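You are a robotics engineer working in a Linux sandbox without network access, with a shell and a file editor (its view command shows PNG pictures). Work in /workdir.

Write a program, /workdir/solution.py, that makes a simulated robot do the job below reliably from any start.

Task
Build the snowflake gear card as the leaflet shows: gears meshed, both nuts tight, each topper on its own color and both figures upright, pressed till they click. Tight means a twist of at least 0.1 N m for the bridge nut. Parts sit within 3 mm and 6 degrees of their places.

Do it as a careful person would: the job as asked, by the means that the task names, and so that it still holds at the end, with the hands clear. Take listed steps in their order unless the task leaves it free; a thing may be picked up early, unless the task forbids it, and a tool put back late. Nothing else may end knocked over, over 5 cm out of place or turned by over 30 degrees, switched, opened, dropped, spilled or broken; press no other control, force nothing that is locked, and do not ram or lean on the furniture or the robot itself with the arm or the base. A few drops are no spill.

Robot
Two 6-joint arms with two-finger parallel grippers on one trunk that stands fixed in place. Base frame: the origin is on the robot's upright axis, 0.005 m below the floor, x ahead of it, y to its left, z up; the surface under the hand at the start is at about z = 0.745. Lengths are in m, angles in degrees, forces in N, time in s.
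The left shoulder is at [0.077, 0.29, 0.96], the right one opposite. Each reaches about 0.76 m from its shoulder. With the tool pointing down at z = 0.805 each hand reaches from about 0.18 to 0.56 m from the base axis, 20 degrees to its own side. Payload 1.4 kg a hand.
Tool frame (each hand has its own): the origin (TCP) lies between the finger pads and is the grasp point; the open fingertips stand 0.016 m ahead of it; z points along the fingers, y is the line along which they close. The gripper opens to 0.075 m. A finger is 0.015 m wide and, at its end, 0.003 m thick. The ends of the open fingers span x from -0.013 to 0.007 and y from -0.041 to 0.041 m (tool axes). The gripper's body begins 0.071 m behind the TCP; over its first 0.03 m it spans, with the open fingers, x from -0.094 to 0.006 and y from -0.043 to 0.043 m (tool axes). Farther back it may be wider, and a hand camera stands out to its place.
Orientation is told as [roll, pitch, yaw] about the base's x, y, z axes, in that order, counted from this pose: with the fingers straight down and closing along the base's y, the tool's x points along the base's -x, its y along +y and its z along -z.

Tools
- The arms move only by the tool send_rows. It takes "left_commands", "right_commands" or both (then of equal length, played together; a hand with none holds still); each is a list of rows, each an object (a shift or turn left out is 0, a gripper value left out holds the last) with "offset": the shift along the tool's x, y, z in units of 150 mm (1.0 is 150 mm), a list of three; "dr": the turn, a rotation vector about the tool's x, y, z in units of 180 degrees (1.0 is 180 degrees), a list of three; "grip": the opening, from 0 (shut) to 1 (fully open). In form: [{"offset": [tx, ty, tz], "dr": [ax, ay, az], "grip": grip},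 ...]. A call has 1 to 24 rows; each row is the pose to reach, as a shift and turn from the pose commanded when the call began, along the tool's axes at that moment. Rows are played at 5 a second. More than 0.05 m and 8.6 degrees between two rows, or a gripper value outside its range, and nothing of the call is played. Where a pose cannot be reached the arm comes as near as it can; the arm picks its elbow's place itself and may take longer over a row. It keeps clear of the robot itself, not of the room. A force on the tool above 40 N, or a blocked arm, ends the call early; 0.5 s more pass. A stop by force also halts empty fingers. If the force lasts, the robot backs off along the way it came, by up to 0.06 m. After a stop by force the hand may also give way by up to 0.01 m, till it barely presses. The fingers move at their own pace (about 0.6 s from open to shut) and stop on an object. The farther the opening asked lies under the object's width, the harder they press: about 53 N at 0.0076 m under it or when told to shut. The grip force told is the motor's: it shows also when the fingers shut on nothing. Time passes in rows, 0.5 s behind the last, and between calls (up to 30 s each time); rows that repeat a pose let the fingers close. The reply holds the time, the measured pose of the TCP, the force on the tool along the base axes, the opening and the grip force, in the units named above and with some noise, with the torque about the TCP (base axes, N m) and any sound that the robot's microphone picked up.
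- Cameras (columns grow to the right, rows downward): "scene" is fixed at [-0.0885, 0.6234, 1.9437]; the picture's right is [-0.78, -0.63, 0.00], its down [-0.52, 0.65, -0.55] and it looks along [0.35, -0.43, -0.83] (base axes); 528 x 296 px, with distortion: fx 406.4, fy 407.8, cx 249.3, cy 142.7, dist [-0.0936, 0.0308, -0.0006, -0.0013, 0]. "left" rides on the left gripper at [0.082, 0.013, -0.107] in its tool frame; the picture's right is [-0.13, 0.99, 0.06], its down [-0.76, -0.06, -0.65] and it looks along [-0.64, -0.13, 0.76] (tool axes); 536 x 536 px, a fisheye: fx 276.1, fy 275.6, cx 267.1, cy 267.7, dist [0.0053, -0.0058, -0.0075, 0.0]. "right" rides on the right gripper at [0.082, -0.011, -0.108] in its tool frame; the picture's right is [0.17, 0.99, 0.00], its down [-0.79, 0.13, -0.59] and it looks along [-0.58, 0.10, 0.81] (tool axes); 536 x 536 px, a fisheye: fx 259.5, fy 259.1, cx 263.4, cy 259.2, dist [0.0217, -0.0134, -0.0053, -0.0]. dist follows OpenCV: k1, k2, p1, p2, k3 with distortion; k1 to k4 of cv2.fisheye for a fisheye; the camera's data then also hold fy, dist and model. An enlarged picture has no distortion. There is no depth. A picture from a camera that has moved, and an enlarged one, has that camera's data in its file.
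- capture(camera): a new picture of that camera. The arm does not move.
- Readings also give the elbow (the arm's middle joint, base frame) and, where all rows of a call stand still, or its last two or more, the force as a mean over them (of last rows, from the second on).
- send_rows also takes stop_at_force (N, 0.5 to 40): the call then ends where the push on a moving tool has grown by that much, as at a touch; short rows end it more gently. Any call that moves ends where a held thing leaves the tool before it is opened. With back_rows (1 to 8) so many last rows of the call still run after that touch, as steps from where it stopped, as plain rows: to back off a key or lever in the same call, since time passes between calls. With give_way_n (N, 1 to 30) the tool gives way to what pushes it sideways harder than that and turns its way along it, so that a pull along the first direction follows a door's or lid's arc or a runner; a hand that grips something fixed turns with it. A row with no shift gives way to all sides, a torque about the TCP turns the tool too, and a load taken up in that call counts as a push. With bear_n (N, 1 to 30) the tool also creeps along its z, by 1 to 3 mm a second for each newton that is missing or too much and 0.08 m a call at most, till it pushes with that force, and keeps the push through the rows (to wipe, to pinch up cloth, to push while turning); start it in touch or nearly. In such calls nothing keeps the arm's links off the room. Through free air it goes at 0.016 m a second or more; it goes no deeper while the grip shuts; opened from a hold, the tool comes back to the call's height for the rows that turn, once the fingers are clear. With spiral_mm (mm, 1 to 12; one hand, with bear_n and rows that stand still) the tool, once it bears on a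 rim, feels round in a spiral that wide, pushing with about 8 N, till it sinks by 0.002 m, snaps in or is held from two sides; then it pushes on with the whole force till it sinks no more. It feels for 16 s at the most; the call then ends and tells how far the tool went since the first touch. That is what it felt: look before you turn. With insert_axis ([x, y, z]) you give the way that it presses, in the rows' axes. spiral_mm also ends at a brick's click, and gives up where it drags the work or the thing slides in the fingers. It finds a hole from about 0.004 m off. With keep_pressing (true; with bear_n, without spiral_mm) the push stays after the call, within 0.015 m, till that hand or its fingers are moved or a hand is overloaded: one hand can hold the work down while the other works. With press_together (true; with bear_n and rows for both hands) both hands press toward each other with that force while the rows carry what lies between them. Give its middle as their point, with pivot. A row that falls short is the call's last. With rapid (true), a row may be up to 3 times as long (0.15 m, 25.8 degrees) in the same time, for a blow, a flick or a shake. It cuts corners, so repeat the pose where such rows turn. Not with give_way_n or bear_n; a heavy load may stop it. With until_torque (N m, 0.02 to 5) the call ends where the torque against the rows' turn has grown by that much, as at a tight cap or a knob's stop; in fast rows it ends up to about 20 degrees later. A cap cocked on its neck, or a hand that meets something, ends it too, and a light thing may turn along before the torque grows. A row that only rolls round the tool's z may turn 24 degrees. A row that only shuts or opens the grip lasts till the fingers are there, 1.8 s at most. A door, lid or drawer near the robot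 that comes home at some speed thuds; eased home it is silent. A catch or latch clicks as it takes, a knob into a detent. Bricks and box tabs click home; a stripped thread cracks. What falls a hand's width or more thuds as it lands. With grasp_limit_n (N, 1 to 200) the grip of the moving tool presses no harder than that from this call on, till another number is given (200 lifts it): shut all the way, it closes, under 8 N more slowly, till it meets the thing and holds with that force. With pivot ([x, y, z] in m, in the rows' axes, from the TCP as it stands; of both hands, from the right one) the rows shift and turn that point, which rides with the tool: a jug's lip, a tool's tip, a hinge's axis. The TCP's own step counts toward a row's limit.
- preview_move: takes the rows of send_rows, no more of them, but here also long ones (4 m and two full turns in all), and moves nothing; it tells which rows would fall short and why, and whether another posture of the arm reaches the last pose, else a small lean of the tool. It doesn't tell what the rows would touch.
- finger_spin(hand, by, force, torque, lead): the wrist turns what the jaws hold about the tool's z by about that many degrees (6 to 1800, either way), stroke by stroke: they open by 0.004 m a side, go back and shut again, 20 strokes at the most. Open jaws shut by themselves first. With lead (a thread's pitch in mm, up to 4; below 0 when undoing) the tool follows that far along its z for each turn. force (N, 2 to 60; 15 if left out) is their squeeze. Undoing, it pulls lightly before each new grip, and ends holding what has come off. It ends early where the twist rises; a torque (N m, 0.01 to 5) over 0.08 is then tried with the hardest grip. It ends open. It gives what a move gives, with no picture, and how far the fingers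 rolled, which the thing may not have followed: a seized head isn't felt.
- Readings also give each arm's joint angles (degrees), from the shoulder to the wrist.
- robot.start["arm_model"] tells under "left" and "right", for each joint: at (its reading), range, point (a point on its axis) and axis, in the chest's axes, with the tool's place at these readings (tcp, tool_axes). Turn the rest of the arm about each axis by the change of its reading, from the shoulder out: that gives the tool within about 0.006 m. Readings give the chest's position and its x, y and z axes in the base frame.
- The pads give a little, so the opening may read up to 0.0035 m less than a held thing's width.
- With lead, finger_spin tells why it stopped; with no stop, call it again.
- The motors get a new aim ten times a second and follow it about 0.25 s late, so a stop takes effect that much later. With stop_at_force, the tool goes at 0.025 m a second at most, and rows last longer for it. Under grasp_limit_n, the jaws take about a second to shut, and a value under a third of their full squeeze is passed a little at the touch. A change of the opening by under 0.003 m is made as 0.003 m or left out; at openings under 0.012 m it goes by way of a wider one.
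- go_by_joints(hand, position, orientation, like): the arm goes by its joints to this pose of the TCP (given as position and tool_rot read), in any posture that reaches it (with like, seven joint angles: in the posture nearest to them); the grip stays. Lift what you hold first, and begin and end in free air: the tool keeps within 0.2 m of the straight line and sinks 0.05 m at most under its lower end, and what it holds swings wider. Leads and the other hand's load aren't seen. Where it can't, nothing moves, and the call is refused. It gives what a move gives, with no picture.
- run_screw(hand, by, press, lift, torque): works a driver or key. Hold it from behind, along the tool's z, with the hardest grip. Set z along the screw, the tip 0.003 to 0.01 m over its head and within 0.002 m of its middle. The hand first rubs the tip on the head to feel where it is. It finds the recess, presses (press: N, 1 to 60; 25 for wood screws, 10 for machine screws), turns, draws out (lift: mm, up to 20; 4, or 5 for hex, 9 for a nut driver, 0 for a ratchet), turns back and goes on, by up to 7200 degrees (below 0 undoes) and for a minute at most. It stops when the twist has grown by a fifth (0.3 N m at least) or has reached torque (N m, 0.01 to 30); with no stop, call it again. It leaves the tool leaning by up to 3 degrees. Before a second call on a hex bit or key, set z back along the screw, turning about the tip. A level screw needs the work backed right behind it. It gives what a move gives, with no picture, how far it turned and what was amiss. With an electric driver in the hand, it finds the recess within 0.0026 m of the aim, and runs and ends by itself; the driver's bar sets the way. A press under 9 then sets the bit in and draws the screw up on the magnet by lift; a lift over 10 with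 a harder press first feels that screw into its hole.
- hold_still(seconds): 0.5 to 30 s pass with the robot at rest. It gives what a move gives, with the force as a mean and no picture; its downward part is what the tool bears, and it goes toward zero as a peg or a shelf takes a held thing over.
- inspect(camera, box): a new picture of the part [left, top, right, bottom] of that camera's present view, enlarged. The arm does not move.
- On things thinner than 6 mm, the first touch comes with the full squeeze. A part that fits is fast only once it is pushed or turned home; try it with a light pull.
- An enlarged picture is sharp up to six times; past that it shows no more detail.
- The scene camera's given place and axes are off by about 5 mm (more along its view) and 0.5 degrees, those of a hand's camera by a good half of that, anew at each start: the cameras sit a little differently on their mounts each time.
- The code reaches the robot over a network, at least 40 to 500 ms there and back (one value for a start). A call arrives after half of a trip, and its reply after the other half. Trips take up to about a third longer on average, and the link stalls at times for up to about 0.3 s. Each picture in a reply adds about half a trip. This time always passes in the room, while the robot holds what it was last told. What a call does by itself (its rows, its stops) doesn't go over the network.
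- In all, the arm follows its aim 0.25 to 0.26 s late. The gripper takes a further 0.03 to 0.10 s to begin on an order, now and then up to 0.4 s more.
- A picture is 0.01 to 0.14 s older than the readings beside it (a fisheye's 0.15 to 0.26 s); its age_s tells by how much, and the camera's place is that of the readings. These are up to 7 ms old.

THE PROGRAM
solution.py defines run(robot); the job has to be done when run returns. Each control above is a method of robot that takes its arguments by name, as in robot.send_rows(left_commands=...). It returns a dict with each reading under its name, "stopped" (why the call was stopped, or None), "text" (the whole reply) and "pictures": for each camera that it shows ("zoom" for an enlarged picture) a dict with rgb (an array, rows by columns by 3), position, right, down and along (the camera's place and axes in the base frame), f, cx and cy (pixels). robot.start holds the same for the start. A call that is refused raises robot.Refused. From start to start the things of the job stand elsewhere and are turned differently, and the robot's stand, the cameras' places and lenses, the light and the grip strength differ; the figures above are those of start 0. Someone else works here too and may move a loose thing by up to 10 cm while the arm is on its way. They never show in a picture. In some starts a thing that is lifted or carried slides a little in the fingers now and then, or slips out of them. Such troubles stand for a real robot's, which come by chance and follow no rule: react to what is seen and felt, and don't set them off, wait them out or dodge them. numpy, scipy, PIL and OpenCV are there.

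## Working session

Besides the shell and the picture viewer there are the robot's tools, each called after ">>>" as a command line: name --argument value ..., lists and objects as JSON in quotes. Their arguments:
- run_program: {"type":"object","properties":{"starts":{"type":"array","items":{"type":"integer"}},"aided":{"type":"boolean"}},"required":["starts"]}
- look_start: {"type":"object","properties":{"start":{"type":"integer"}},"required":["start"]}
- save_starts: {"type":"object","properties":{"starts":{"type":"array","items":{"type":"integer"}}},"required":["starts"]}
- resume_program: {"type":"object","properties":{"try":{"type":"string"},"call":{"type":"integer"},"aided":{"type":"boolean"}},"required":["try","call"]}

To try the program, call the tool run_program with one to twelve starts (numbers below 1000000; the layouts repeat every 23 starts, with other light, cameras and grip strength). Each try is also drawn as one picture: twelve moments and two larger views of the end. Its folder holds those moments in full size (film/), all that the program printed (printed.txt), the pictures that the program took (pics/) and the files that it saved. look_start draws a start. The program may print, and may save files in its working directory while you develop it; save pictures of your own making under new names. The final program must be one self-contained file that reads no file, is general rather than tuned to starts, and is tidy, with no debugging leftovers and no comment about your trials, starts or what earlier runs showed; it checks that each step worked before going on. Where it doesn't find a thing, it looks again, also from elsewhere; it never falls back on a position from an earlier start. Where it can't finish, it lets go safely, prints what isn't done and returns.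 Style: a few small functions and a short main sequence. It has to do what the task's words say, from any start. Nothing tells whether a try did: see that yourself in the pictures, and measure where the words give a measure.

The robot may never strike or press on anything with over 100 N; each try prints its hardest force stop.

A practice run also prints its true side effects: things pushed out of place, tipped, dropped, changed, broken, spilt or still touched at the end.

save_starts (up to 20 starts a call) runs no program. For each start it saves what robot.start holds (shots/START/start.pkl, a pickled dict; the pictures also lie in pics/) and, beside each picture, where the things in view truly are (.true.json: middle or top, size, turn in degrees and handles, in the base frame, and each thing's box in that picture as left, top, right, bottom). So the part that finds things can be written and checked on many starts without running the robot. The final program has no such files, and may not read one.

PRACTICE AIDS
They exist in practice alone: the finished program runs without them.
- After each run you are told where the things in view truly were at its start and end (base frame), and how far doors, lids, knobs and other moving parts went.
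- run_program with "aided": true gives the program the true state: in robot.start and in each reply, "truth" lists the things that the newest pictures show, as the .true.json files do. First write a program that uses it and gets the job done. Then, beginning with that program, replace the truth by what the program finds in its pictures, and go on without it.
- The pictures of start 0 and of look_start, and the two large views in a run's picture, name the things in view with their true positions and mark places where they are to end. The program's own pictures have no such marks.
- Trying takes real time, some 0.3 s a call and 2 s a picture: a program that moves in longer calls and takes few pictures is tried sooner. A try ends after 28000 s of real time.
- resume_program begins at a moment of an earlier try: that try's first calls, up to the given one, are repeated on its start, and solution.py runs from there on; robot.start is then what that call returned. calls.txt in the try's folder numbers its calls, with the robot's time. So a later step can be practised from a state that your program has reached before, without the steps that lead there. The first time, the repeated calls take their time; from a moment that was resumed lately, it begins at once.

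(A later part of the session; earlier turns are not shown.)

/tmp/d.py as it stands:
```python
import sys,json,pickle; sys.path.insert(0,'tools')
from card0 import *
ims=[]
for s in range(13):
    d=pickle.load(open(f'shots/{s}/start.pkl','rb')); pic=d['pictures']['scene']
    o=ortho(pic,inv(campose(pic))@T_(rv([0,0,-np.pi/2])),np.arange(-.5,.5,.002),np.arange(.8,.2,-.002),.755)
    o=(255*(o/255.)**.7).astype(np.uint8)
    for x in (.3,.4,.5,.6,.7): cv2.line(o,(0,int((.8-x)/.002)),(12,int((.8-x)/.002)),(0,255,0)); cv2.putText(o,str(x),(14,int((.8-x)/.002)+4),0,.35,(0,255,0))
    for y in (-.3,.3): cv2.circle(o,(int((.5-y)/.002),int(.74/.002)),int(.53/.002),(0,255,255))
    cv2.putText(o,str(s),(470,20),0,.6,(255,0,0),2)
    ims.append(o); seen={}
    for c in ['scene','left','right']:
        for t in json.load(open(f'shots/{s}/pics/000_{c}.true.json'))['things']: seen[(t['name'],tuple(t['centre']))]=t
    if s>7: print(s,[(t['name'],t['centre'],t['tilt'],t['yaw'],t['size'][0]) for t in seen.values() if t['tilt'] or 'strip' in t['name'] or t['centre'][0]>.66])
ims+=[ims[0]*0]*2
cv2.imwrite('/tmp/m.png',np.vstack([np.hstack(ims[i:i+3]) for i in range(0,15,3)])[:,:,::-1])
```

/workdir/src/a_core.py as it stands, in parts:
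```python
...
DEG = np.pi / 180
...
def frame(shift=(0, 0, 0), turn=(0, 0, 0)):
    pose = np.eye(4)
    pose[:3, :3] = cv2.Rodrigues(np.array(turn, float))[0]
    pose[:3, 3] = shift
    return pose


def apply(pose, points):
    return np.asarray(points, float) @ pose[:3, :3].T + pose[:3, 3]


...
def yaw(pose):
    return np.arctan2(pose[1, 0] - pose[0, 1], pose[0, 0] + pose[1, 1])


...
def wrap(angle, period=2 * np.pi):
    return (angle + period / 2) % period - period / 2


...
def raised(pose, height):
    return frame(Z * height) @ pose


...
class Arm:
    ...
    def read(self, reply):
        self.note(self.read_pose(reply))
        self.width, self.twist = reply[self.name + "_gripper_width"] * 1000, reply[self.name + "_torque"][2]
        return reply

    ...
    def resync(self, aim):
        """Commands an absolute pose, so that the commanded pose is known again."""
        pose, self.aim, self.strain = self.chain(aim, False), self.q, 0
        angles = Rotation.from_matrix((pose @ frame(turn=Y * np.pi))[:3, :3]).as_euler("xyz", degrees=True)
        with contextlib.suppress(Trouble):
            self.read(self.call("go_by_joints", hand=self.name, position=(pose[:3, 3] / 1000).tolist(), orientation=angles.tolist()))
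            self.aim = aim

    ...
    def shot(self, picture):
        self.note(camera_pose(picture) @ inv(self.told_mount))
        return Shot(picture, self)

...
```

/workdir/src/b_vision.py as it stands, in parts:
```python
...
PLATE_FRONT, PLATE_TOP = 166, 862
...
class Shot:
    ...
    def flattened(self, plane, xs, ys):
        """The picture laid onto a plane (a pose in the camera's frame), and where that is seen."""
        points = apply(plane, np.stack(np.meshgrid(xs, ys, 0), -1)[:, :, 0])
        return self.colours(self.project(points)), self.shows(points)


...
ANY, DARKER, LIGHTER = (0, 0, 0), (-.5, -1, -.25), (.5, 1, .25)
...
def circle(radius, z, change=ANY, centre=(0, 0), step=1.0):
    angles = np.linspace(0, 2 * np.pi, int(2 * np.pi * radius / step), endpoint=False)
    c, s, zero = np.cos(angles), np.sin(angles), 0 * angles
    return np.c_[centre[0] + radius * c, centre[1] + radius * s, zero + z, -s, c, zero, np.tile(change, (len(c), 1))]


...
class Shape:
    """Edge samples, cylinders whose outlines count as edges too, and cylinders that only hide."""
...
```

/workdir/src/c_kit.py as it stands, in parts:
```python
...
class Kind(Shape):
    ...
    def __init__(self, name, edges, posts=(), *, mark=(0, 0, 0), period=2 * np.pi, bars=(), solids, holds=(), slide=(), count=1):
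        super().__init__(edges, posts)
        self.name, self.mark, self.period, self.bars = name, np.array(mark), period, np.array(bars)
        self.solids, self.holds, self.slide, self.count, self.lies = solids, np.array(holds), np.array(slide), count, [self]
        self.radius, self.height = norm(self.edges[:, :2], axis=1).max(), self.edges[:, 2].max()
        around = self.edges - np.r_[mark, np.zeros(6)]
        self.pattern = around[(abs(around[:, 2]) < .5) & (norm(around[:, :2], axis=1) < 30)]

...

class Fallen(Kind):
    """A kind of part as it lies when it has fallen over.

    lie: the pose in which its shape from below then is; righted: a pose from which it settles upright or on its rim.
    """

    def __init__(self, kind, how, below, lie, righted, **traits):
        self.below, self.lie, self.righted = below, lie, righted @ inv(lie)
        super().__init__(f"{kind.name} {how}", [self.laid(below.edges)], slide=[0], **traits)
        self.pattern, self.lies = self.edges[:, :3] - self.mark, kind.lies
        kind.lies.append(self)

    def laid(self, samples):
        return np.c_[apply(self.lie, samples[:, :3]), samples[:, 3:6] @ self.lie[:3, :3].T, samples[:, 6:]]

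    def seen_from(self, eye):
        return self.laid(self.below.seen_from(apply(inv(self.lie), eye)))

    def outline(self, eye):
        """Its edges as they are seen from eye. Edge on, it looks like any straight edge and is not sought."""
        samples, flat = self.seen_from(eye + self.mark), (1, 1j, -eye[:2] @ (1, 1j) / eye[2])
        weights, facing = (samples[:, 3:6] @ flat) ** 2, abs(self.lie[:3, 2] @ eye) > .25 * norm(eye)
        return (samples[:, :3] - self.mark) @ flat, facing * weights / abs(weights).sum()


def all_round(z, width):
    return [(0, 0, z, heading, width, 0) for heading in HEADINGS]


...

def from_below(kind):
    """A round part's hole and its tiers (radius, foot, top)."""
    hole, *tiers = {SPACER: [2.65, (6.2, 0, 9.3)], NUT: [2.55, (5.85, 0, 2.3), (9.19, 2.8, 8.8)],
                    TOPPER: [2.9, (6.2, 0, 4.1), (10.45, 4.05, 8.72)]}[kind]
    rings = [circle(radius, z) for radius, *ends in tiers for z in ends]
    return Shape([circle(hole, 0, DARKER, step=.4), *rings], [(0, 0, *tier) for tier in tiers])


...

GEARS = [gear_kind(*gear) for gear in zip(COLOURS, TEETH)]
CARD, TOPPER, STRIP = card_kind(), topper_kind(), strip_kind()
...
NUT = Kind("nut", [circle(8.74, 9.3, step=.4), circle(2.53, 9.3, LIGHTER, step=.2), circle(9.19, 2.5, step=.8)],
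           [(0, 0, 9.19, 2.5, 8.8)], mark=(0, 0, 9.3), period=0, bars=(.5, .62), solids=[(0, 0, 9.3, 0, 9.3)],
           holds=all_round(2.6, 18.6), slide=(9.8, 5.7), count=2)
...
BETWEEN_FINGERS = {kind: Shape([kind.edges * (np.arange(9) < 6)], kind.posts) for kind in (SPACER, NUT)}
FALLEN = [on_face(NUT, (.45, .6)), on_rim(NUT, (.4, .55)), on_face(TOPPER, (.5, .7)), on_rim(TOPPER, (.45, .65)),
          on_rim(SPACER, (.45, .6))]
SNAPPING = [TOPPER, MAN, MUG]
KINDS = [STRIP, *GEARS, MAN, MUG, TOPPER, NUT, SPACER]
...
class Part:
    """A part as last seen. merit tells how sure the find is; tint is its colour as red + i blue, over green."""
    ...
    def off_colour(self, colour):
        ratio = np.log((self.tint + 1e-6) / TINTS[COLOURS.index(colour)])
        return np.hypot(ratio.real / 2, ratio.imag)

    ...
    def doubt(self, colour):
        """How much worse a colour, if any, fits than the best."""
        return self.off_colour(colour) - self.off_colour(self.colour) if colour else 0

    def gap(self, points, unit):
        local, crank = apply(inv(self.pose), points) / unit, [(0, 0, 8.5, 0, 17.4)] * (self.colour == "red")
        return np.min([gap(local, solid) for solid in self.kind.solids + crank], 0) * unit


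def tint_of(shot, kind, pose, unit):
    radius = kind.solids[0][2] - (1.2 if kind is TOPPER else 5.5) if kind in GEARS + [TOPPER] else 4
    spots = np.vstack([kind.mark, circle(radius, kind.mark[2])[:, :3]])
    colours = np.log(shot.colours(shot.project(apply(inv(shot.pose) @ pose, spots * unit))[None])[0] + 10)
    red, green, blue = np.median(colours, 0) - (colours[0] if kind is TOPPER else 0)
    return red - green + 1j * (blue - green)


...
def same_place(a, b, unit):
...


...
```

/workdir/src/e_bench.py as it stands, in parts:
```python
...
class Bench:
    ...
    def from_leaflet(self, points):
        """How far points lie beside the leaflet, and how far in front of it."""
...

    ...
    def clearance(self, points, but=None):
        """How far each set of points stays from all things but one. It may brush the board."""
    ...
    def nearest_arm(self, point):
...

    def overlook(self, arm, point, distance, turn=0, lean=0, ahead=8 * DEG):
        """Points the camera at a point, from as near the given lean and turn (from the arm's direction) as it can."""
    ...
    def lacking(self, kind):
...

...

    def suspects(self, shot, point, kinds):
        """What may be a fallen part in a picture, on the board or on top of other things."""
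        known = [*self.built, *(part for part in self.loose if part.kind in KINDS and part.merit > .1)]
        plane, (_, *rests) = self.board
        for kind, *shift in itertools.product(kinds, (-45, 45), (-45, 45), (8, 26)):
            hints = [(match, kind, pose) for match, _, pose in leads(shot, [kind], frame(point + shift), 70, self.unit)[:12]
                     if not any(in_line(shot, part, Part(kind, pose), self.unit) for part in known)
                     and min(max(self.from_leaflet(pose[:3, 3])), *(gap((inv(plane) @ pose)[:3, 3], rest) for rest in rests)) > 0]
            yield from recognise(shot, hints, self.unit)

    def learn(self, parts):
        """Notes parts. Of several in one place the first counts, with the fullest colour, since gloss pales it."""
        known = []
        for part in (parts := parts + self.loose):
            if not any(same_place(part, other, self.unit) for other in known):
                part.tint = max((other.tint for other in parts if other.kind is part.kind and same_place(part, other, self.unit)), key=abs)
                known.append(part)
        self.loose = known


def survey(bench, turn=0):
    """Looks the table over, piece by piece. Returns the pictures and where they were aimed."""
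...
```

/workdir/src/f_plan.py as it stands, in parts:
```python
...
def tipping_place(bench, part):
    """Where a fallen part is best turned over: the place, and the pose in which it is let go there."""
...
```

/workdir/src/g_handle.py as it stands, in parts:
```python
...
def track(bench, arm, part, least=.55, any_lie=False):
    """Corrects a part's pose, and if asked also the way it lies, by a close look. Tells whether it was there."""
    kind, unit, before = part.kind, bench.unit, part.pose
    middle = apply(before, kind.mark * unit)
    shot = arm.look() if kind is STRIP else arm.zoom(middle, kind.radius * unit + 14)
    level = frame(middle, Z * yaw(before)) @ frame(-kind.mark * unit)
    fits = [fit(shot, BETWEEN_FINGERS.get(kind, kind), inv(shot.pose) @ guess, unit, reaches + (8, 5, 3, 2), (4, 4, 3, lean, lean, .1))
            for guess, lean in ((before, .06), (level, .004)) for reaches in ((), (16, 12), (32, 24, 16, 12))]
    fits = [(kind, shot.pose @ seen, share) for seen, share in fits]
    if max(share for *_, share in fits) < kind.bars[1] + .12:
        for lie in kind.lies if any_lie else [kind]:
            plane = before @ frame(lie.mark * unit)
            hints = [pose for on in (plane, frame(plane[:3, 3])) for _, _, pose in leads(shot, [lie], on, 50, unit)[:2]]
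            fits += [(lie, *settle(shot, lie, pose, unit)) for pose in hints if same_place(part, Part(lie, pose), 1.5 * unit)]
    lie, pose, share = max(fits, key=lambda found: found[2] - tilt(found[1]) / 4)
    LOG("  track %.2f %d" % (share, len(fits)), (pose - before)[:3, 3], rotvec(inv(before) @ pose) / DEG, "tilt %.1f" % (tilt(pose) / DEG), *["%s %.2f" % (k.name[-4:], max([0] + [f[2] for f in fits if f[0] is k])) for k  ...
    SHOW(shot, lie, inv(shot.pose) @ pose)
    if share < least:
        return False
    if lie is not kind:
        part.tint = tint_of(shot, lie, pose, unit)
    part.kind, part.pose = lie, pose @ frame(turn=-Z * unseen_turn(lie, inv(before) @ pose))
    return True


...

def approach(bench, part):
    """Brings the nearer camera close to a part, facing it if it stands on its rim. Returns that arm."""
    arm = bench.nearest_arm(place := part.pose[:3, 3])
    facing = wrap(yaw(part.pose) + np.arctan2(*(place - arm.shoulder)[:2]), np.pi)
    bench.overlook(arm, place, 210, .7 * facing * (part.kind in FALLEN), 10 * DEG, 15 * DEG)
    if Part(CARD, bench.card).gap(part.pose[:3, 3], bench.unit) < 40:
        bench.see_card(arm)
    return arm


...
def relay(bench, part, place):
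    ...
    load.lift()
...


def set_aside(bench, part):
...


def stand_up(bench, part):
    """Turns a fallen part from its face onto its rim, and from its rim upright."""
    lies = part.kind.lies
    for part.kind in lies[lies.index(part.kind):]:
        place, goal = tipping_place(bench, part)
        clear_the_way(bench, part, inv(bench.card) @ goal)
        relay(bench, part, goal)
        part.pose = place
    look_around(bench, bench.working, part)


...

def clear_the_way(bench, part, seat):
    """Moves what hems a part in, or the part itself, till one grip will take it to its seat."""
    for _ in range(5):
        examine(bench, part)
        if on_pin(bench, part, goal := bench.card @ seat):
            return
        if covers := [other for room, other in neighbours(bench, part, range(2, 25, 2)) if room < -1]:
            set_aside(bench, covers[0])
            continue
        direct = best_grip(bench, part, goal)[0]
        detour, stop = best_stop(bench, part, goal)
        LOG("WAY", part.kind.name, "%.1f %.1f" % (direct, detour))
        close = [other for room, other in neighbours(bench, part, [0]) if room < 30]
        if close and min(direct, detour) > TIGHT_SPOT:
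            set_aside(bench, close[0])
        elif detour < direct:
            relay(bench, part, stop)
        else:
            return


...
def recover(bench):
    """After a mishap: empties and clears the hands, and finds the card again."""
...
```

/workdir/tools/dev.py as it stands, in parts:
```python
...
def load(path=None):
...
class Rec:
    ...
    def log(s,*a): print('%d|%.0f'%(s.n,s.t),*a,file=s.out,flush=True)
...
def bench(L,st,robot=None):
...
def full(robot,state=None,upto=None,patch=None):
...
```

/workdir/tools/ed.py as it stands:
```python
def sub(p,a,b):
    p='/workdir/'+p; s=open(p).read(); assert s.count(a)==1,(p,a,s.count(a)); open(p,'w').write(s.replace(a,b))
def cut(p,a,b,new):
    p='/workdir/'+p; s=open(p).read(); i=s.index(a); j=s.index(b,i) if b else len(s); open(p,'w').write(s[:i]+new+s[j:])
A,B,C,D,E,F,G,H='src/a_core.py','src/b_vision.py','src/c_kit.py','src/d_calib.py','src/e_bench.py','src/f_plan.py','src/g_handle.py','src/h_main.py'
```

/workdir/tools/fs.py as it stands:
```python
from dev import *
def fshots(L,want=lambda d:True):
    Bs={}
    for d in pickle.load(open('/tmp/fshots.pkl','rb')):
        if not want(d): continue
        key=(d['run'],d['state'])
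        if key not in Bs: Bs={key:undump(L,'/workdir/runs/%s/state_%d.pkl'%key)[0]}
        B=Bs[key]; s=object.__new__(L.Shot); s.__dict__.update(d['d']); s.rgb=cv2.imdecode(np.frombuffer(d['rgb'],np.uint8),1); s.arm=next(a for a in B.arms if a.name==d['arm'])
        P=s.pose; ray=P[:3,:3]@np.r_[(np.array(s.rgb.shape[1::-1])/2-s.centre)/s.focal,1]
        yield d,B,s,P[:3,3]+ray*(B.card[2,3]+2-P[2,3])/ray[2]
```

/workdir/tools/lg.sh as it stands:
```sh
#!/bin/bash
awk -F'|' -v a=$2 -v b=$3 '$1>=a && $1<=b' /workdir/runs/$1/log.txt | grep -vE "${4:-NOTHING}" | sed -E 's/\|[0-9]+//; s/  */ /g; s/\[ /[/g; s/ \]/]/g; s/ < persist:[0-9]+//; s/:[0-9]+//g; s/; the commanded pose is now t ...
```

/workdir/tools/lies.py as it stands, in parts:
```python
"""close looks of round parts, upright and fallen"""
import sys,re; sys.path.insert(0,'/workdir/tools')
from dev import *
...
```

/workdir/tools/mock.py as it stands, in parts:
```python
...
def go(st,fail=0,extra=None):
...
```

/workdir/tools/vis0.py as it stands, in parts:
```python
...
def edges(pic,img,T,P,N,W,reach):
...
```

```bash
cd /workdir; cp -r src /tmp/src_bak8; cat > /tmp/e1.py <<'EOF'
import sys; sys.path.insert(0,'/workdir/tools')
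from ed import *
import glob
C=[f[9:] for f in glob.glob('/workdir/src/c_*.py')][0]
sub(C,"self.solids, self.holds, self.slide, self.count, self.lies = solids, np.array(holds), np.array(slide), count, [self]","self.solids, self.holds, self.slide, self.count = solids, np.array(holds), np.array(slide), count")
cut(C,'class Fallen(Kind):','    def laid(','''class Fallen(Kind):
    """A nut that has fallen over.

    lie: the pose in which its shape then is; righted: a pose from which it settles upright or on its rim.
    """

    def __init__(self, name, shape, lie, righted, **traits):
        self.shape, self.lie, self.righted = shape, lie, righted @ inv(lie)
        super().__init__(name, [self.laid(shape.edges)], slide=[0], **traits)
        self.pattern = self.edges[:, :3] - self.mark

''')
sub(C,"self.laid(self.below.seen_from(","self.laid(self.shape.seen_from(")
cut(C,'def from_below(kind):','GEARS = [gear_kind','''def fallen_nuts():
    def tipped(angle, height=0):
        pose = frame(turn=-X * angle * DEG) @ frame(Z * -5.8)
        return raised(pose, height - apply(pose, below.edges[:, :3])[:, 2].min())

    tiers = [(0, 0, 5.85, 0, 2.3), (0, 0, 9.19, 2.8, 8.8)]
    below = Shape([circle(2.55, 0, DARKER, step=.4)] + [circle(tier[2], z) for tier in tiers for z in tier[3:]], tiers)
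    whole = Shape([np.vstack([below.edges, circle(2.53, 9.3, step=.4)]) * (np.arange(9) < 6)], tiers)
    return [Fallen("nut on its face", below, frame(Z * 9.3, X * np.pi), tipped(100, 2), mark=(0, 0, 5), period=0,
                   bars=(.45, .6), solids=NUT.solids, holds=all_round(.8, 18.4)),
            Fallen("nut on its rim", whole, tipped(90), tipped(25, 2), mark=(0, 0, 12), bars=(.4, .55),
                   solids=[(0, 0, 0, 0, 18.4, 9.2, 4.65)], holds=[(0, 0, 6.2, side * np.pi / 2, 18.4, 0) for side in (1, -1)])]


''')
cut(C,'FALLEN = [on_face','SNAPPING =','FALLEN = fallen_nuts()\nANY_NUT = [NUT, *FALLEN]\n')
cut(E,'    def suspects(','    def learn(','''    def brass(self, shot, point):
        """The brass-coloured patches in a picture that no known part accounts for: (area, place)."""
        spots = np.arange(-110, 111, 2)
        flat, seen = shot.flattened(inv(shot.pose) @ frame(point), spots, spots)
        _, green, blue = np.moveaxis(np.log(flat + 10), 2, 0)
        patches = ndimage.binary_closing((blue - green < -.42) & seen, iterations=2)
        ends = point + np.stack(np.meshgrid(spots, spots, 0), -1)
        rays = ends + (shot.pose[:3, 3] - ends) * np.linspace(-.04, .2, 30)[:, None]
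        for part in [*self.loose, *self.built]:
            if part.tint.imag < -.3:
                patches[patches] &= part.gap(rays[patches], self.unit).min(-1) > 2
        labels, count = ndimage.label(ndimage.binary_opening(patches, iterations=2))
        for patch in (labels == n + 1 for n in range(count)):
            ray = rays[patch].mean(0)
            yield patch.sum(), ray[np.argmax(self.clearance(ray[:, None]) > 7)]

''')
sub(G,"for lie in kind.lies if any_lie else [kind]:","for lie in ANY_NUT if any_lie and kind in ANY_NUT else [kind]:")
sub(G,"for k in kind.lies if any_lie and len(fits) > 6]","for k in ANY_NUT if any_lie and kind in ANY_NUT and len(fits) > 6]")
sub(G,'''    if lie is not kind:
        part.tint = tint_of(shot, lie, pose, unit)
''','')
EOF
python /tmp/e1.py; cat > /tmp/l7.py <<'EOF'
import sys,collections; sys.path.insert(0,'/workdir/tools')
from fs import *
L=load(); K={k.name:k for k in L.KINDS}; S=collections.defaultdict(list)
T={('37',1151):(423,199),('40',753):(363,31)}; t=time.time(); cnt=collections.Counter()
print(collections.Counter((d['run'],d['span'],d['kind']) for d in pickle.load(open('/tmp/fshots.pkl','rb'))))
for d,B,s,pt in fshots(L,lambda d:(d['run'][9:],d['span']) in T):
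    key=(d['run'][9:],d['span']); cnt[key]+=1
    for a,p in B.brass(s,pt): S[key+(min(2,(cnt[key]-1)//25),)].append((int(a),tuple(int(v) for v in p),'TRUE'*bool(L.norm(p[:2]-T[key])<25)))
for k,v in S.items(): v.sort(key=lambda x:-x[0]); print(k,len(v),v[:14])
print(time.time()-t)
EOF
python /tmp/l7.py
```

```text
Counter({('035_start45', 1265, 'topper'): 81, ('035_start37', 1151, 'nut'): 76, ('035_start36', 1121, 'topper'): 73, ('035_start36', 1393, 'mug'): 73, ('035_start37', 1642, 'topper'): 73, ('035_start37', 1910, 'gingerbread man'): 73, ('035_start38', 868, 'topper'): 73, ('035_start38', 1227, 'topper'): 73, ('035_start39', 1341, 'topper'): 73, ('035_start41', 892, 'topper'): 73, ('035_start42', 793, 'topper'): 73, ('035_start42', 1055, 'topper'): 73, ('035_start46', 1325, 'mug'): 73, ('035_start44', 787, 'strip'): 72, ('035_start43', 604, 'spacer'): 71, ('035_start45', 827, 'topper'): 60, ('035_start40', 753, 'nut'): 47, ('035_start45', 571, 'nut'): 16, ('035_start46', 598, 'nut'): 16, ('035_start36', 701, 'topper'): 14})
('37', 1151, 0) 21 [(228, (168, 366, 742), ''), (216, (164, 262, 742), ''), (75, (188, 109, 742), ''), (67, (423, 196, 754), 'TRUE'), (56, (738, 135, 744), ''), (56, (718, -33, 743), ''), (38, (716, 9, 744), ''), (36, (426, 201, 755), 'TRUE'), (33, (714, -116, 743), ''), (30, (724, 47, 744), ''), (29, (710, 25, 743), ''), (28, (702, -16, 743), ''), (27, (463, 64, 780), ''), (27, (458, 238, 779), '')]
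('37', 1151, 1) 23 [(299, (172, 217, 742), ''), (276, (169, 310, 742), ''), (67, (423, 201, 754), 'TRUE'), (53, (423, 199, 754), 'TRUE'), (48, (739, 138, 744), ''), (45, (710, -14, 743), ''), (42, (426, 201, 755), 'TRUE'), (38, (715, 10, 744), ''), (30, (724, 48, 744), ''), (30, (706, -99, 743), ''), (29, (703, 42, 743), ''), (24, (729, 138, 742), ''), (24, (467, 60, 782), ''), (23, (470, 57, 780), '')]
('37', 1151, 2) 21 [(243, (167, 363, 742), ''), (217, (163, 262, 742), ''), (71, (189, 109, 742), ''), (68, (422, 196, 754), 'TRUE'), (56, (738, 134, 744), ''), (53, (718, -33, 743), ''), (45, (423, 199, 754), 'TRUE'), (44, (426, 199, 754), 'TRUE'), (38, (714, 9, 744), ''), (33, (714, -117, 743), ''), (30, (710, 24, 743), ''), (30, (705, -109, 743), ''), (27, (723, 46, 744), ''), (27, (717, 63, 743), '')]
('40', 753, 0) 14 [(275, (330, -147, 758), ''), (113, (563, 41, 757), ''), (99, (547, 53, 756), ''), (73, (547, 55, 748), ''), (73, (371, 32, 750), 'TRUE'), (70, (368, 32, 750), 'TRUE'), (46, (748, -191, 744), ''), (29, (748, -255, 743), ''), (27, (736, -176, 744), ''), (26, (746, -137, 744), ''), (18, (321, -146, 757), ''), (18, (591, 22, 748), ''), (13, (542, 59, 757), ''), (13, (756, -99, 744), '')]
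('40', 753, 1) 2 [(78, (311, -232, 750), ''), (43, (314, -232, 750), '')]
2.8714449405670166
```

```bash
cd /workdir; cat > /tmp/e2.py <<'EOF'
import sys; sys.path.insert(0,'/workdir/tools')
from ed import *
sub(E,'''            ray = rays[patch].mean(0)
            yield patch.sum(), ray[np.argmax(self.clearance(ray[:, None]) > 7)]
''','''            ray = rays[patch].mean(0)
            place = ray[np.argmax(self.clearance(ray[:, None]) > 7)]
            if max(self.from_leaflet(place)) > 0 and PLATE_FRONT + 30 < place[0] < 680:
                yield patch.sum() * 4, place
''')
cut(G,'def stand_up(bench, part):','def clear_the_way(','''def stand_up(bench, nut):
    """Turns a fallen nut from its face onto its rim, and from its rim upright."""
    for nut.kind in FALLEN[FALLEN.index(nut.kind):]:
        place, goal = tipping_place(bench, nut)
        clear_the_way(bench, nut, inv(bench.card) @ goal)
        relay(bench, nut, goal)
        nut.pose = place
    nut.kind = NUT


def find_fallen_nut(bench, views):
    """Looks closely, from several sides, at the brass patches of a nut's size till one is a nut."""
    seen = []
    for _, place in sorted((patch for view in views for patch in bench.brass(*view)), key=lambda patch: abs(patch[0] - 300)):
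        nut = Part(NUT, frame(place - 7 * Z))
        if len(seen) < 6 and not any(same_place(nut, other, bench.unit) for other in seen):
            seen.append(nut)
            LOG("SUSPECT", _, place)
            for turn in (0, 60, -60):
                with contextlib.suppress(Trouble):
                    if track(bench, approach(bench, nut, turn * DEG), nut, .65, any_lie=True):
                        return bench.learn([nut])


def seek(bench, kind, colour, goal):
    """A loose part of a kind and colour, near a goal. If none is known, looks from other sides and under the strip."""
    def known():
        return [part for part in bench.loose if part.kind is kind and part.doubt(colour) < .15]

    for turn in (50, -50, 0, None):
        for nut in [part for part in bench.loose if part.kind in FALLEN]:
            stand_up(bench, nut)
        if parts := sorted(known(), key=lambda part: part.off_colour(colour) if colour else -part.merit):
            return min(parts[:1 if colour else bench.lacking(kind)], key=lambda part: norm((part.pose - goal)[:3, 3]))
        if turn is None:
            raise LookupError(f"the {kind.name} is nowhere to be seen")
        for strip in [part for part in bench.loose if part.kind is STRIP and not turn]:
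            set_aside(bench, strip)
        views = survey(bench, turn * DEG)
        if kind is NUT and not known():
            find_fallen_nut(bench, views)


''')
cut(G,'def approach(bench, part):','    if Part(CARD, bench.card)','''def approach(bench, part, turn=0):
    """Brings the nearer camera close to a part, facing it if it stands on its rim. Returns that arm."""
    arm = bench.nearest_arm(place := part.pose[:3, 3])
    if part.kind is FALLEN[1]:
        turn = .7 * wrap(yaw(part.pose) + np.arctan2(*(place - arm.shoulder)[:2]), np.pi)
    bench.overlook(arm, place, 210, turn, 10 * DEG, 15 * DEG)
''')
EOF
python /tmp/e2.py; for r in 60 61 62 63 64 65 66 67 68 69 70 71; do echo "== $r"; grep -E "PICK|TIPPING|TROUBLE|KNOCK|RESULT|STEP|END" runs/037_start$r/log.txt | sed -E 's/\|[0-9]+//; s/  */ /g; s/:[0-9]+//g' | cut -c1-130 | head -14; done; cat tools/knock.py
```

```text
== 60
107 === STEP 0 red gear cpu 35
107 KNOCK topper blue False
107 TIPPING [3. 3.32 3.35 3.38] [ 520.19 -123.28 746.27] yaw 110
109 PICK topper blue 2.4 right lean -45 roll 0 [ 549.56 -174.39 744.95]
126 KNOCK FAILED take < relay < knock < all_ the fingers missed the part
135 KNOCK nut None False
135 TIPPING [2.15 2.32 2.48 2.57] [ 520.19 -123.28 746.27] yaw 50
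137 PICK nut None 2.1 left lean -40 roll 0 [241.2 95.65 746.94]
163 KNOCK gingerbread man None True
163 TIPPING [16.04 16.23 16.29 16.4 ] [365.23 -77.6 746.27] yaw 20
168 PICK gingerbread man None 3.7 left lean -35 roll 0 [262.95 -26.18 748.08]
189 PICK gingerbread man None 6.7 left lean -45 roll 0 [327.07 310.84 746.42]
207 KNOCK FAILED play < grip < take < relay < knock < all_ stopped in row 1 (left hand): the force on the tool passed its limit at
215 KNOCK topper red True
== 61
107 === STEP 0 red gear cpu 40
107 KNOCK topper green True
107 TIPPING [18.61 19.12 20.58 21.02] [407.21 14.6 752.99] yaw 117
110 PICK topper green 14.1 right lean -45 roll 0 [ 621.33 -145.09 751.61]
127 KNOCK FAILED take < relay < knock < all_ the fingers missed the part
136 KNOCK nut None True
136 TIPPING [19.24 20.33 20.65 22.07] [445.6 162.68 752.99] yaw 72
139 PICK nut None 2.3 right lean -35 roll 0 [ 475.74 -310.82 753.17]
160 PICK nut None 2.7 left lean -45 roll 0 [439.45 42.86 753.95]
177 KNOCK FAILED take < relay < knock < all_ the fingers missed the part
185 KNOCK mug None True
185 TIPPING [4.24 4.72 5.08 5.81] [377.25 16.29 752.99] yaw 27
187 PICK mug None 5.1 left lean -45 roll 0 [374.88 325.04 746.6 ]
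200 KNOCK FAILED play < follow < lower < straddle < take < relay < knock < all_ stopped in row 10 (left hand): the force on the to
== 62
107 === STEP 0 red gear cpu 47
107 KNOCK topper pink True
107 TIPPING [3.14 3.89 4.36 6.05] [367.41 270.54 740.37] yaw 151
109 PICK topper pink 3.9 right lean -45 roll 0 [ 330.61 -201.45 738.86]
125 KNOCK FAILED take < relay < knock < all_ the fingers missed the part
133 KNOCK nut None True
133 TIPPING [11.74 12.16 13.44 13.61] [372.58 30.6 740.37] yaw 121
136 PICK nut None 8.5 left lean -45 roll 0 [437.47 13.78 740.99]
153 KNOCK FAILED take < relay < knock < all_ the fingers missed the part
162 KNOCK gingerbread man None True
162 TIPPING [3.53 3.74 4.68 5.07] [400.63 121.22 740.37] yaw 136
165 PICK gingerbread man None 3.0 right lean -45 roll 0 [ 440.5 -330.44 742.13]
182 KNOCK FAILED take < relay < knock < all_ the fingers missed the part
191 KNOCK topper yellow False
== 63
108 === STEP 0 red gear cpu 33
108 KNOCK topper red False
108 TIPPING [1.52 1.8 1.91 1.92] [ 565.49 -244.12 745.23] yaw 87
111 PICK topper red 1.4 right lean -40 roll 0 [333.08 -47.99 747.51]
128 KNOCK FAILED take < relay < knock < all_ the fingers missed the part
136 KNOCK nut None True
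136 TIPPING [ 9.51 9.78 9.95 10.16] [407.15 155.16 745.23] yaw 102
139 PICK nut None 6.6 right lean -45 roll 0 [403.86 26.09 745.91]
159 KNOCK FAILED take < relay < knock < all_ the fingers missed the part
169 KNOCK mug None True
169 TIPPING [3.31 3.7 4.08 4.21] [410.44 215.07 745.23] yaw 42
171 PICK mug None 3.3 left lean -45 roll 0 [395.68 267.52 745.21]
188 KNOCK FAILED take < relay < knock < all_ the fingers missed the part
197 KNOCK spacer None False
== 64
107 === STEP 0 red gear cpu 42
107 KNOCK topper teal True
107 TIPPING [18.19 18.72 19.42 19.61] [ 544.31 -161.8 743.66] yaw 121
111 PICK topper teal 4.7 left lean -35 roll 0 [576.96 70.26 743.72]
117 KNOCK FAILED sight < straddle < take < relay < clear_the_way < knock < all_ the part is not where it was
125 KNOCK nut None False
125 TIPPING [1.8 1.81 2.31 3.15] [512.13 -72.56 743.66] yaw 106
128 PICK nut None 1.2 right lean -40 roll 0 [ 309.03 -100.59 743.39]
143 KNOCK gingerbread man None True
143 TIPPING [6.47 6.9 7.44 8.21] [ 544.31 -161.8 743.66] yaw 61
146 PICK gingerbread man None 6.0 right lean -45 roll 0 [357.41 -32.99 743.61]
163 KNOCK FAILED take < relay < knock < all_ the fingers missed the part
171 KNOCK topper green True
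171 TIPPING [19.3 19.42 21.04 21.05] [ 422.89 -104.74 743.66] yaw 151
== 65
107 === STEP 0 red gear cpu 37
107 KNOCK topper yellow True
107 TIPPING [20.46 20.84 20.99 21.01] [394.27 251.79 747.04] yaw 146
109 PICK topper yellow 22.2 right lean -45 roll 0 [ 642.39 -190.83 746.33]
126 KNOCK FAILED take < relay < knock < all_ the fingers missed the part
135 KNOCK nut None True
135 TIPPING [19.31 21.57 24.8 26.38] [450.22 188. 747.04] yaw 86
138 PICK nut None 2.4 right lean -30 roll 0 [ 440.94 -249.43 747.15]
156 PICK nut None 2.8 left lean -45 roll 0 [382.48 99.23 748.63]
173 KNOCK FAILED take < relay < knock < all_ the fingers missed the part
181 KNOCK mug None True
181 TIPPING [31.05 66.27 77.11 79.13] [ 388.98 -289.02 747.04] yaw 146
183 PICK mug None 5.4 left lean -25 roll 0 [447.65 233.05 745.6 ]
207 PICK mug None 37.0 right lean -45 roll 0 [444.82 132.88 747.34]
== 66
107 === STEP 0 red gear cpu 42
107 KNOCK topper blue False
107 TIPPING [17.82 17.86 17.93 18.32] [532.95 356.9 753.81] yaw 121
109 PICK topper blue 29.5 right lean 40 roll 0 [632.15 -53.13 752.42]
126 PICK topper blue 4.2 left lean -40 roll 0 [453.77 -63.3 754.67]
145 KNOCK FAILED take < relay < knock < all_ the fingers missed the part
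154 KNOCK nut None True
154 TIPPING [4.11 4.25 4.48 4.82] [422.96 -95.65 753.81] yaw 76
156 PICK nut None 3.7 left lean -45 roll 0 [357.11 156.14 755.48]
175 KNOCK FAILED carry < put_down < relay < knock < all_ the part's place is out of reach
191 KNOCK gingerbread man None True
191 TIPPING [4.78 4.8 5.05 5.15] [ 394.96 -186.29 753.81] yaw 31
194 PICK gingerbread man None 4.7 left lean -45 roll 0 [ 346.31 -103.6 754.74]
203 KNOCK FAILED play < follow < lower < straddle < take < relay < knock < all_ out of reach
== 67
108 === STEP 0 red gear cpu 41
108 KNOCK topper green True
108 TIPPING [10.29 10.4 10.54 11.3 ] [352.1 -6.12 753.8 ] yaw 123
110 PICK topper green 10.0 right lean -45 roll 0 [ 584.32 -312.39 752.98]
127 KNOCK FAILED take < relay < knock < all_ the fingers missed the part
136 KNOCK nut None True
136 TIPPING [18.86 19.84 20.43 21.92] [455.85 299.88 753.8 ] yaw 63
139 PICK nut None 2.1 right lean -35 roll 0 [ 420.67 -176.41 754.36]
159 PICK nut None 3.4 left lean -45 roll 0 [409.43 56.92 754.79]
176 KNOCK FAILED take < relay < knock < all_ the fingers missed the part
187 KNOCK mug None True
187 TIPPING [6.96 7.33 7.63 8.62] [580.5 216.44 753.8 ] yaw 78
189 PICK mug None 5.2 left lean -45 roll 0 [390.41 331.28 752.73]
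206 KNOCK FAILED take < relay < knock < all_ the fingers missed the part
== 68
107 === STEP 0 red gear cpu 37
107 KNOCK topper pink True
107 TIPPING [21.26 21.72 21.72 21.96] [445.55 194.52 744.42] yaw 102
110 PICK topper pink 2.8 right lean -35 roll 0 [ 510.65 -179.17 743.75]
142 PICK topper pink 7.1 left lean -45 roll 0 [316.16 20.08 746.43]
159 KNOCK FAILED take < relay < knock < all_ the fingers missed the part
168 KNOCK nut None False
168 TIPPING [1.25 1.59 1.89 2.07] [447.06 224.48 744.42] yaw 147
171 PICK nut None 1.2 right lean -40 roll 0 [ 261.99 -293.12 744. ]
189 KNOCK gingerbread man None True
189 TIPPING [64.99 71.98 73.5 82.39] [506.98 221.46 744.42] yaw 147
192 PICK gingerbread man None 5.3 right lean -35 roll 0 [ 199.8 -371.32 744.4 ]
210 PICK gingerbread man None 29.0 right lean -45 roll 0 [ 327.83 -342.51 743.57]
227 KNOCK FAILED take < relay < knock < all_ the fingers missed the part
== 69
109 === STEP 0 red gear cpu 36
109 KNOCK topper red False
109 TIPPING [3.25 3.28 3.56 3.96] [ 534.86 -159.24 753.85] yaw 103
111 PICK topper red 1.3 right lean -40 roll 0 [ 424.27 -195.09 754.89]
117 KNOCK FAILED sight < straddle < take < relay < knock < all_ the part is not where it was
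125 KNOCK nut None True
125 TIPPING [3.44 3.97 4.85 5.01] [ 561. -250.43 753.85] yaw 118
130 PICK nut None 1.5 right lean -30 roll 0 [ 377.23 -252.9 755.47]
153 END
== 70
108 === STEP 0 red gear cpu 38
108 KNOCK topper teal True
108 TIPPING [18.28 18.82 20.82 21.76] [ 521. -319.26 748.96] yaw 152
110 PICK topper teal 15.4 right lean -45 roll 0 [ 584.78 -216.61 747.06]
127 KNOCK FAILED take < relay < knock < all_ the fingers missed the part
136 KNOCK nut None True
136 TIPPING [13.13 13.33 13.94 14.73] [ 521. -319.26 748.96] yaw 152
138 PICK nut None 13.8 right lean -45 roll 0 [323.65 17.7 751.24]
158 KNOCK FAILED take < relay < knock < all_ the fingers missed the part
167 KNOCK gingerbread man None True
167 TIPPING [21.32 21.64 21.79 23.66] [ 399.44 -262.49 748.96] yaw 152
171 PICK gingerbread man None 3.0 right lean -30 roll 0 [ 371.32 -162.72 748.9 ]
187 PICK gingerbread man None 6.3 right lean -45 roll 0 [ 397.1 -204.72 748.37]
204 KNOCK FAILED take < relay < knock < all_ the fingers missed the part
== 71
106 === STEP 0 red gear cpu 36
106 KNOCK topper yellow True
106 TIPPING [20.19 20.57 21.05 21.12] [540.27 284.19 757.17] yaw 63
108 PICK topper yellow 23.2 right lean 30 roll 0 [ 648.45 -244.15 756.79]
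132 PICK topper yellow 2.5 left lean -45 roll 0 [368.76 151.06 757.34]
149 KNOCK FAILED take < relay < knock < all_ the fingers missed the part
157 KNOCK nut None True
157 TIPPING [18.97 19.4 19.59 20.42] [ 443.02 -112.1 757.17] yaw 108
160 PICK nut None 18.7 right lean -45 roll 0 [ 564.46 -330.4 758. ]
177 KNOCK FAILED take < relay < knock < all_ the fingers missed the part
186 KNOCK mug None True
186 TIPPING [23. 36.26 36.3 36.95] [362.31 243.83 757.17] yaw 18
190 PICK mug None 12.7 right lean -10 roll 0 [408.01 -0.95 758.25]
196 KNOCK FAILED sight < straddle < take < relay < clear_the_way < knock < all_ the part is not where it was
from dev import *
def knock(L,B,part,face):
    k=part.kind; k.righted=L.tipped(L.from_below(k),*((115,36) if face else (90,4))); lean=k.lean; k.lean=-40; L.grips.cache_clear(); F=L.Fallen; L.Fallen=L.Kind; fp=L.free_places; L.free_places=lambda *a:fp(*a)[:60]
    try:
        place,goal=L.tipping_place(B,part); L.Fallen=F; L.clear_the_way(B,part,L.inv(B.card)@goal); L.Fallen=L.Kind; L.relay(B,part,goal); part.pose=place
    finally: k.lean=lean; L.grips.cache_clear(); L.Fallen=F; L.free_places=fp
def choose(L,B,st):
    tops=[p for p in B.loose if p.kind is L.TOPPER]; one=lambda k,i=0:[p for p in B.loose if p.kind is k][i]; tops.sort(key=lambda p:p.colour)
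    return [(tops[st%6],st%3!=0),(one(L.NUT),st%4!=0),(one([L.MAN,L.MUG][st%2]),True),(one(L.SPACER),False) if st%2 else (tops[(st+3)%6],st%4==0)]
def experiment(robot):
    def patch(L,R,B):
        def all_(b):
            todo=[]
            for part,face in choose(L,B,R.st):
                R.log('KNOCK',part.kind.name,part.colour,face)
                try: knock(L,B,part,face); todo.append(part)
                except L.Trouble: R.log('KNOCK FAILED',L.TRACE()); L.recover(B)
            B.loose=[p for p in B.loose if p not in todo]; survey=L.survey; cache={}
            def sv(b,turn=0):
                if turn not in cache: cache[turn]=survey(b,turn)
                return cache[turn]
            L.survey=sv; sv(B,50*L.DEG); doubt=L.Part.doubt
            for part in todo:
                k=part.kind; L.Part.doubt=doubt if k.count!=2 else lambda s,c:sum(p.kind is k for p in B.loose)<2
                steps.append((f'rescue {k.name} {part.colour}',))
                def get(b):
                    p=L.seek(b,k,part.colour,part.pose)
                    for p in [q for q in B.loose if q.kind is k] if k.count==2 else [p]: L.examine(b,p)
                    R.log('RESCUED',k.name,b.mishaps); print('rescued',k.name,b.mishaps)
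                try: L.persist(B,4,get)
                except (L.Trouble,LookupError) as e: R.log('GIVEN UP',k.name,e); print('given up',k.name,e)
        steps=[('knock',all_)]; L.leaflet_steps=lambda:steps[:1]
    full(robot,patch=patch)
```

```bash
cd /workdir; grep -E "STEP|TROUBLE" runs/038_start92/log.txt | cut -c1-120 | tail -8; grep -E "STEP|TROUBLE" runs/038_start98/log.txt | cut -c1-120| tail -8; stat -c '%y %n' runs/037_start60/lib.py runs/037_start60/log.txt runs/037_start71/lib.py runs/037_start71/log.txt runs/038_start92/lib.py runs/038_start92/log.txt runs/038_start103/lib.py runs/038_start103/log.txt; cat > /tmp/m1.py <<'EOF'
import sys; sys.path.insert(0,'/workdir/tools')
from mock import *
def extra(L,B,all_):
    L.LOG=lambda *a:a[0] in('PICK','TIPPING','WAY','TROUBLE') and print(*a)
    for p in [p for p in B.loose if p.kind is L.NUT]:
        p.kind=L.FALLEN[0]; t=time.time(); L.stand_up(B,p); print(p.kind.name,time.time()-t)
for s in sys.argv[1:]: go(int(s),0,extra)
EOF
python /tmp/m1.py 92 98; python tools/mock.py 0.03 93
```

```text
403|822 TROUBLE 0 play:223 < follow:249 < swing:263 < swing:907 < travel:916 < carry:1240 < fetch:1377 < fit_part:1561 <
415|845 TROUBLE 1 sight:1266 < examine:1274 < clear_the_way:1352 < fit_part:1558 < persist:1616 the part is not where it
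429|880 TROUBLE 2 sight:1266 < examine:1274 < clear_the_way:1352 < fit_part:1558 < persist:1616 the part is not where it
444|917 TROUBLE 3 sight:1266 < examine:1274 < clear_the_way:1352 < fit_part:1558 < persist:1616 the part is not where it
459|954 TROUBLE 4 sight:1266 < examine:1274 < clear_the_way:1352 < fit_part:1558 < persist:1616 the part is not where it
474|990 TROUBLE 5 sight:1266 < examine:1274 < clear_the_way:1352 < fit_part:1558 < persist:1616 the part is not where it
489|1027 TROUBLE 6 sight:1266 < examine:1274 < clear_the_way:1352 < fit_part:1558 < persist:1616 the part is not where i
504|1064 TROUBLE 7 sight:1266 < examine:1274 < clear_the_way:1352 < fit_part:1558 < persist:1616 the part is not where i
668|1306 TROUBLE 0 sight:1266 < examine:1274 < clear_the_way:1352 < fit_part:1558 < persist:1616 the part is not where i
683|1343 TROUBLE 1 sight:1266 < straddle:1282 < take:1302 < fetch:1372 < fit_part:1561 < persist:1616 the part is not wh
698|1380 TROUBLE 2 sight:1266 < straddle:1282 < take:1302 < fetch:1372 < fit_part:1561 < persist:1616 the part is not wh
713|1416 TROUBLE 3 sight:1266 < straddle:1282 < take:1302 < fetch:1372 < fit_part:1561 < persist:1616 the part is not wh
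726|1446 TROUBLE 4 sight:1266 < examine:1274 < clear_the_way:1352 < fit_part:1558 < persist:1616 the part is not where i
741|1484 TROUBLE 5 sight:1266 < straddle:1282 < take:1302 < fetch:1372 < fit_part:1561 < persist:1616 the part is not wh
754|1514 TROUBLE 6 sight:1266 < examine:1274 < clear_the_way:1352 < fit_part:1558 < persist:1616 the part is not where i
771|1558 TROUBLE 7 sight:1266 < straddle:1282 < take:1302 < fetch:1372 < fit_part:1561 < persist:1616 the part is not wh
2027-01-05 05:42:02.742053248 +0000 runs/037_start60/lib.py
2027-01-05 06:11:12.982852681 +0000 runs/037_start60/log.txt
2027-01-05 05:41:59.939331405 +0000 runs/037_start71/lib.py
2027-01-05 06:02:40.254954486 +0000 runs/037_start71/log.txt
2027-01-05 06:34:00.142326636 +0000 runs/038_start92/lib.py
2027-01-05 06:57:32.062954254 +0000 runs/038_start92/log.txt
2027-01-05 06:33:16.173616977 +0000 runs/038_start103/lib.py
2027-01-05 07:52:33.212252975 +0000 runs/038_start103/log.txt
TIPPING [6.35 8.39 8.44 8.66] [ 320.41 -238.74  755.12] yaw 28
WAY nut on its face 6.4 inf
PICK nut on its face None 6.4 right lean 35 roll 0 [ 376.77 -254.77  752.2 ]
TIPPING [2.64 3.95 3.96 4.71] [ 320.41 -238.74  755.12] yaw 28
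WAY nut on its rim 2.7 inf
PICK nut on its rim None 2.7 right lean 20 roll 0 [ 320.41 -238.74  755.12]
nut 50.75288701057434
TIPPING [7.56 8.67 9.17 9.19] [ 410.33 -242.55  755.12] yaw 28
WAY nut on its face 7.6 inf
PICK nut on its face None 7.6 right lean 35 roll 0 [ 417.91 -254.13  751.75]
TIPPING [2.52 3.41 3.83 3.98] [ 410.33 -242.55  755.12] yaw 28
WAY nut on its rim 2.5 inf
PICK nut on its rim None 2.5 right lean 25 roll 0 [ 410.33 -242.55  755.12]
nut 48.907832622528076
92 {'t': 125.90000000000094, 'n': 43, 'h': 7.0, 'tw': 0, 'w': np.float64(23.35807761245277)} []
TIPPING [5.84 5.88 6.37 6.64] [ 425.09 -232.12  757.45] yaw 4
WAY nut on its face 5.8 inf
PICK nut on its face None 5.8 right lean 35 roll 0 [ 425.3  -248.44  756.25]
TIPPING [3.16 3.35 3.54 3.59] [ 518.76 -286.22  757.45] yaw -26
WAY nut on its rim 3.2 inf
PICK nut on its rim None 3.2 right lean 20 roll 0 [ 425.09 -232.12  757.45]
nut 46.85026240348816
TIPPING [7.42 7.65 7.69 7.72] [ 481.11 -168.39  757.45] yaw -86
WAY nut on its face 7.4 inf
PICK nut on its face None 7.4 right lean -25 roll 0 [ 342.19 -192.69  754.19]
TIPPING [19.3  19.46 19.61 19.75] [ 395.15 -234.05  757.45] yaw 34
WAY nut on its rim inf 8.2
PICK nut on its rim None 0.9 right lean 10 roll 0 [ 481.11 -168.39  757.45]
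WAY nut on its rim 3.4 inf
PICK nut on its rim None 3.4 right lean 25 roll 0 [ 395.16 -234.05  755.46]
nut 47.991185426712036
98 {'t': 181.99999999999892, 'n': 60, 'h': 7.0, 'tw': 0, 'w': np.float64(23.822329072718233)} []
The card is built.
93 {'t': 1152.5000000000734, 'n': 461, 'h': 7.0, 'tw': 0, 'w': np.float64(38.48033569242302)} ['the part does not sit ri', 'the part is not where it', 'the part has moved', 'the part does not sit ri']
```

```bash
cd /workdir; tools/lg.sh 038_start92 380 404 | cut -c1-170; sed -n 398,406p runs/038_start92/calls.txt | cut -c1-150; tools/lg.sh 038_start98 440 668 "  at |nut |card|lower" | head -40| cut -c1-170
```

```text
380 track 0.85 6 [0.26 0.73 0.01] [0.02 -0.48 -0.] tilt 0.6
380 seen [248.2 34.71 29.88] [0.26 -0.6 92.45]
380 carry 0.5
382 track 0.80 6 [0. -0.4 0.95] [-0.11 0.32 -0.] tilt 0.1
382 seen [0.84 1.5 27.] [-0.01 0.12 -0.41]
383 lower 25 [0.71 0.04 0.95] bias [-0. -0. -2.]
385 track 0.77 6 [0.26 -0.17 0.34] [-0.19 -0.02 -0.] tilt 0.1
388 card 0.98 1 [-0.4 0.43 1.3] tilt 0.5
389 track 0.76 8 [0.77 -1.06 0.68] [-0.6 -0.15 0.06] tilt 0.6
389 WAY nut 1.3 inf
389 PICK nut None 1.3 left lean 15 roll 0 [392.24 -2.61 757.09]
394 track 0.78 6 [-0.49 -1.15 -1.32] [0.5 0.27 -0.] tilt 0.1
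396 lower 18 [-0.25 0.78 0.58] bias [0. 0. 0.]
397 track 0.76 6 [0.11 -0.11 0.2] [-0.04 -0.04 -0.] tilt 0.1
398 gripped 24.1 of 25.3 [0.04 -0.03 -0.09]
400 track 0.81 6 [0.68 -0.68 -0.87] [-0.27 0.35 -0.] tilt 0.4
400 seen [194.7 -128.54 5.99] [-1. 0.55 129.71]
400 carry 0.4
401 TEXT stopped in row 6 (left hand): the held thing left the tool
403 TROUBLE 0 play < follow < swing < swing < travel < carry < fetch < fit_part stopped in row 6 (left hand): the held thing left the tool
398 814.9 s send_rows
399 817.0 s send_rows
400 817.3 s inspect
401 820.0 s send_rows
402 821.0 s go_by_joints
403 822.1 s go_by_joints
404 823.3 s send_rows
405 825.5 s send_rows
406 826.5 s send_rows
441 track 0.76 8 [0.1 0.15 -0.08] [-0.39 -0.23 0.] tilt 0.4
442 gripped 23.9 of 25.8 [0.48 0.2 -1.45]
444 track 0.76 6 [0.14 0.43 0.01] [0.37 -0.05 0.] tilt 0.0
444 seen [196.17 -26.24 30.41] [0.03 0. 86.76]
444 carry 0.5
446 track 0.74 8 [-0.28 0.3 -0.2] [0.14 -0.04 0.] tilt 0.6
446 seen [1.52 1.41 25.85] [0.54 -0.21 -0.11]
449 track 0.76 6 [-0.15 -0.16 0.03] [-0.3 -0. 0.] tilt 0.1
453 track 0.75 8 [0.4 -0.65 0.78] [0.56 -1.2 6.39] tilt 1.3
457 track 0.81 6 [-0. -4.09 -0.14] [-1.17 0.99 0.] tilt 0.5
460 track 0.76 6 [0.42 0.65 0.39] [0.22 0.11 0.] tilt 0.3
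461 gripped 24.6 of 25.8 [-0.59 -0.43 -0.76]
463 track 0.86 6 [-0.83 -1.03 -0.17] [-0.29 -0.11 0.] tilt 0.3
463 seen [199.8 -131.85 5.53] [-0.47 -0.34 81.93]
463 carry 1.5
466 track 0.88 6 [-0.01 -0.01 0.05] [-0.21 0.06 0.] tilt 0.4
466 seen [3.36 0.83 36.77] [-0.44 0.13 -0.94]
469 track 0.84 6 [0.56 -0.14 -0.33] [-0.22 -0.01 0.] tilt 0.1
469 seen [-0.69 -1.4 16.15] [0.02 0.14 -0.05]
470 ON after 0 False
472 track 0.79 6 [-0.99 0.24 0.72] [-0.13 -0.09 -0.] tilt 0.1
473 FREE True [0.14 0.59 8.27] [-0.13 0.08 -0.03]
474 STROKE PLAN 11.3 lean 30 span 105
474 HOLD PLAN 5.2 [62.42 -50.8 16.04] room 65
642 TEXT stopped in row 6 (left hand): the torque grew by the amount asked
666 track 0.54 8 [2.1 1.19 -1.84] [-0.97 -1.16 0.] tilt 0.1
668 TROUBLE 0 sight < examine < clear_the_way < fit_part the part is not where it was
```

```bash
cd /workdir; ls runs/038_start92/state_* | sort -V | tail -1; cat > solution.py <<'EOF'
import sys; sys.path.insert(0,'/workdir/tools')
from dev import *
def run(robot):
    def patch(L,R,B):
        R.n=403
        for a in B.arms: a.read(robot.start); a.resync(a.q)
        a=B.working=B.arms[0]
        nut=min((p for p in B.loose if p.kind is L.NUT),key=lambda p:L.norm(p.pose[:3,3]-L.apply(B.card,np.r_[L.STUDS[0],12.4]*B.unit)))
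        nut.pose=L.frame(a.pose[:3,3]-20*L.Z); L.recover(B)
    full(robot,state=sorted(glob.glob('/workdir/runs/038_start92/state_*'),key=lambda f:int(f.split('_')[-1][:-4]))[-1],upto=10,patch=patch)
EOF
```

```text
runs/038_start92/state_368.pkl
```

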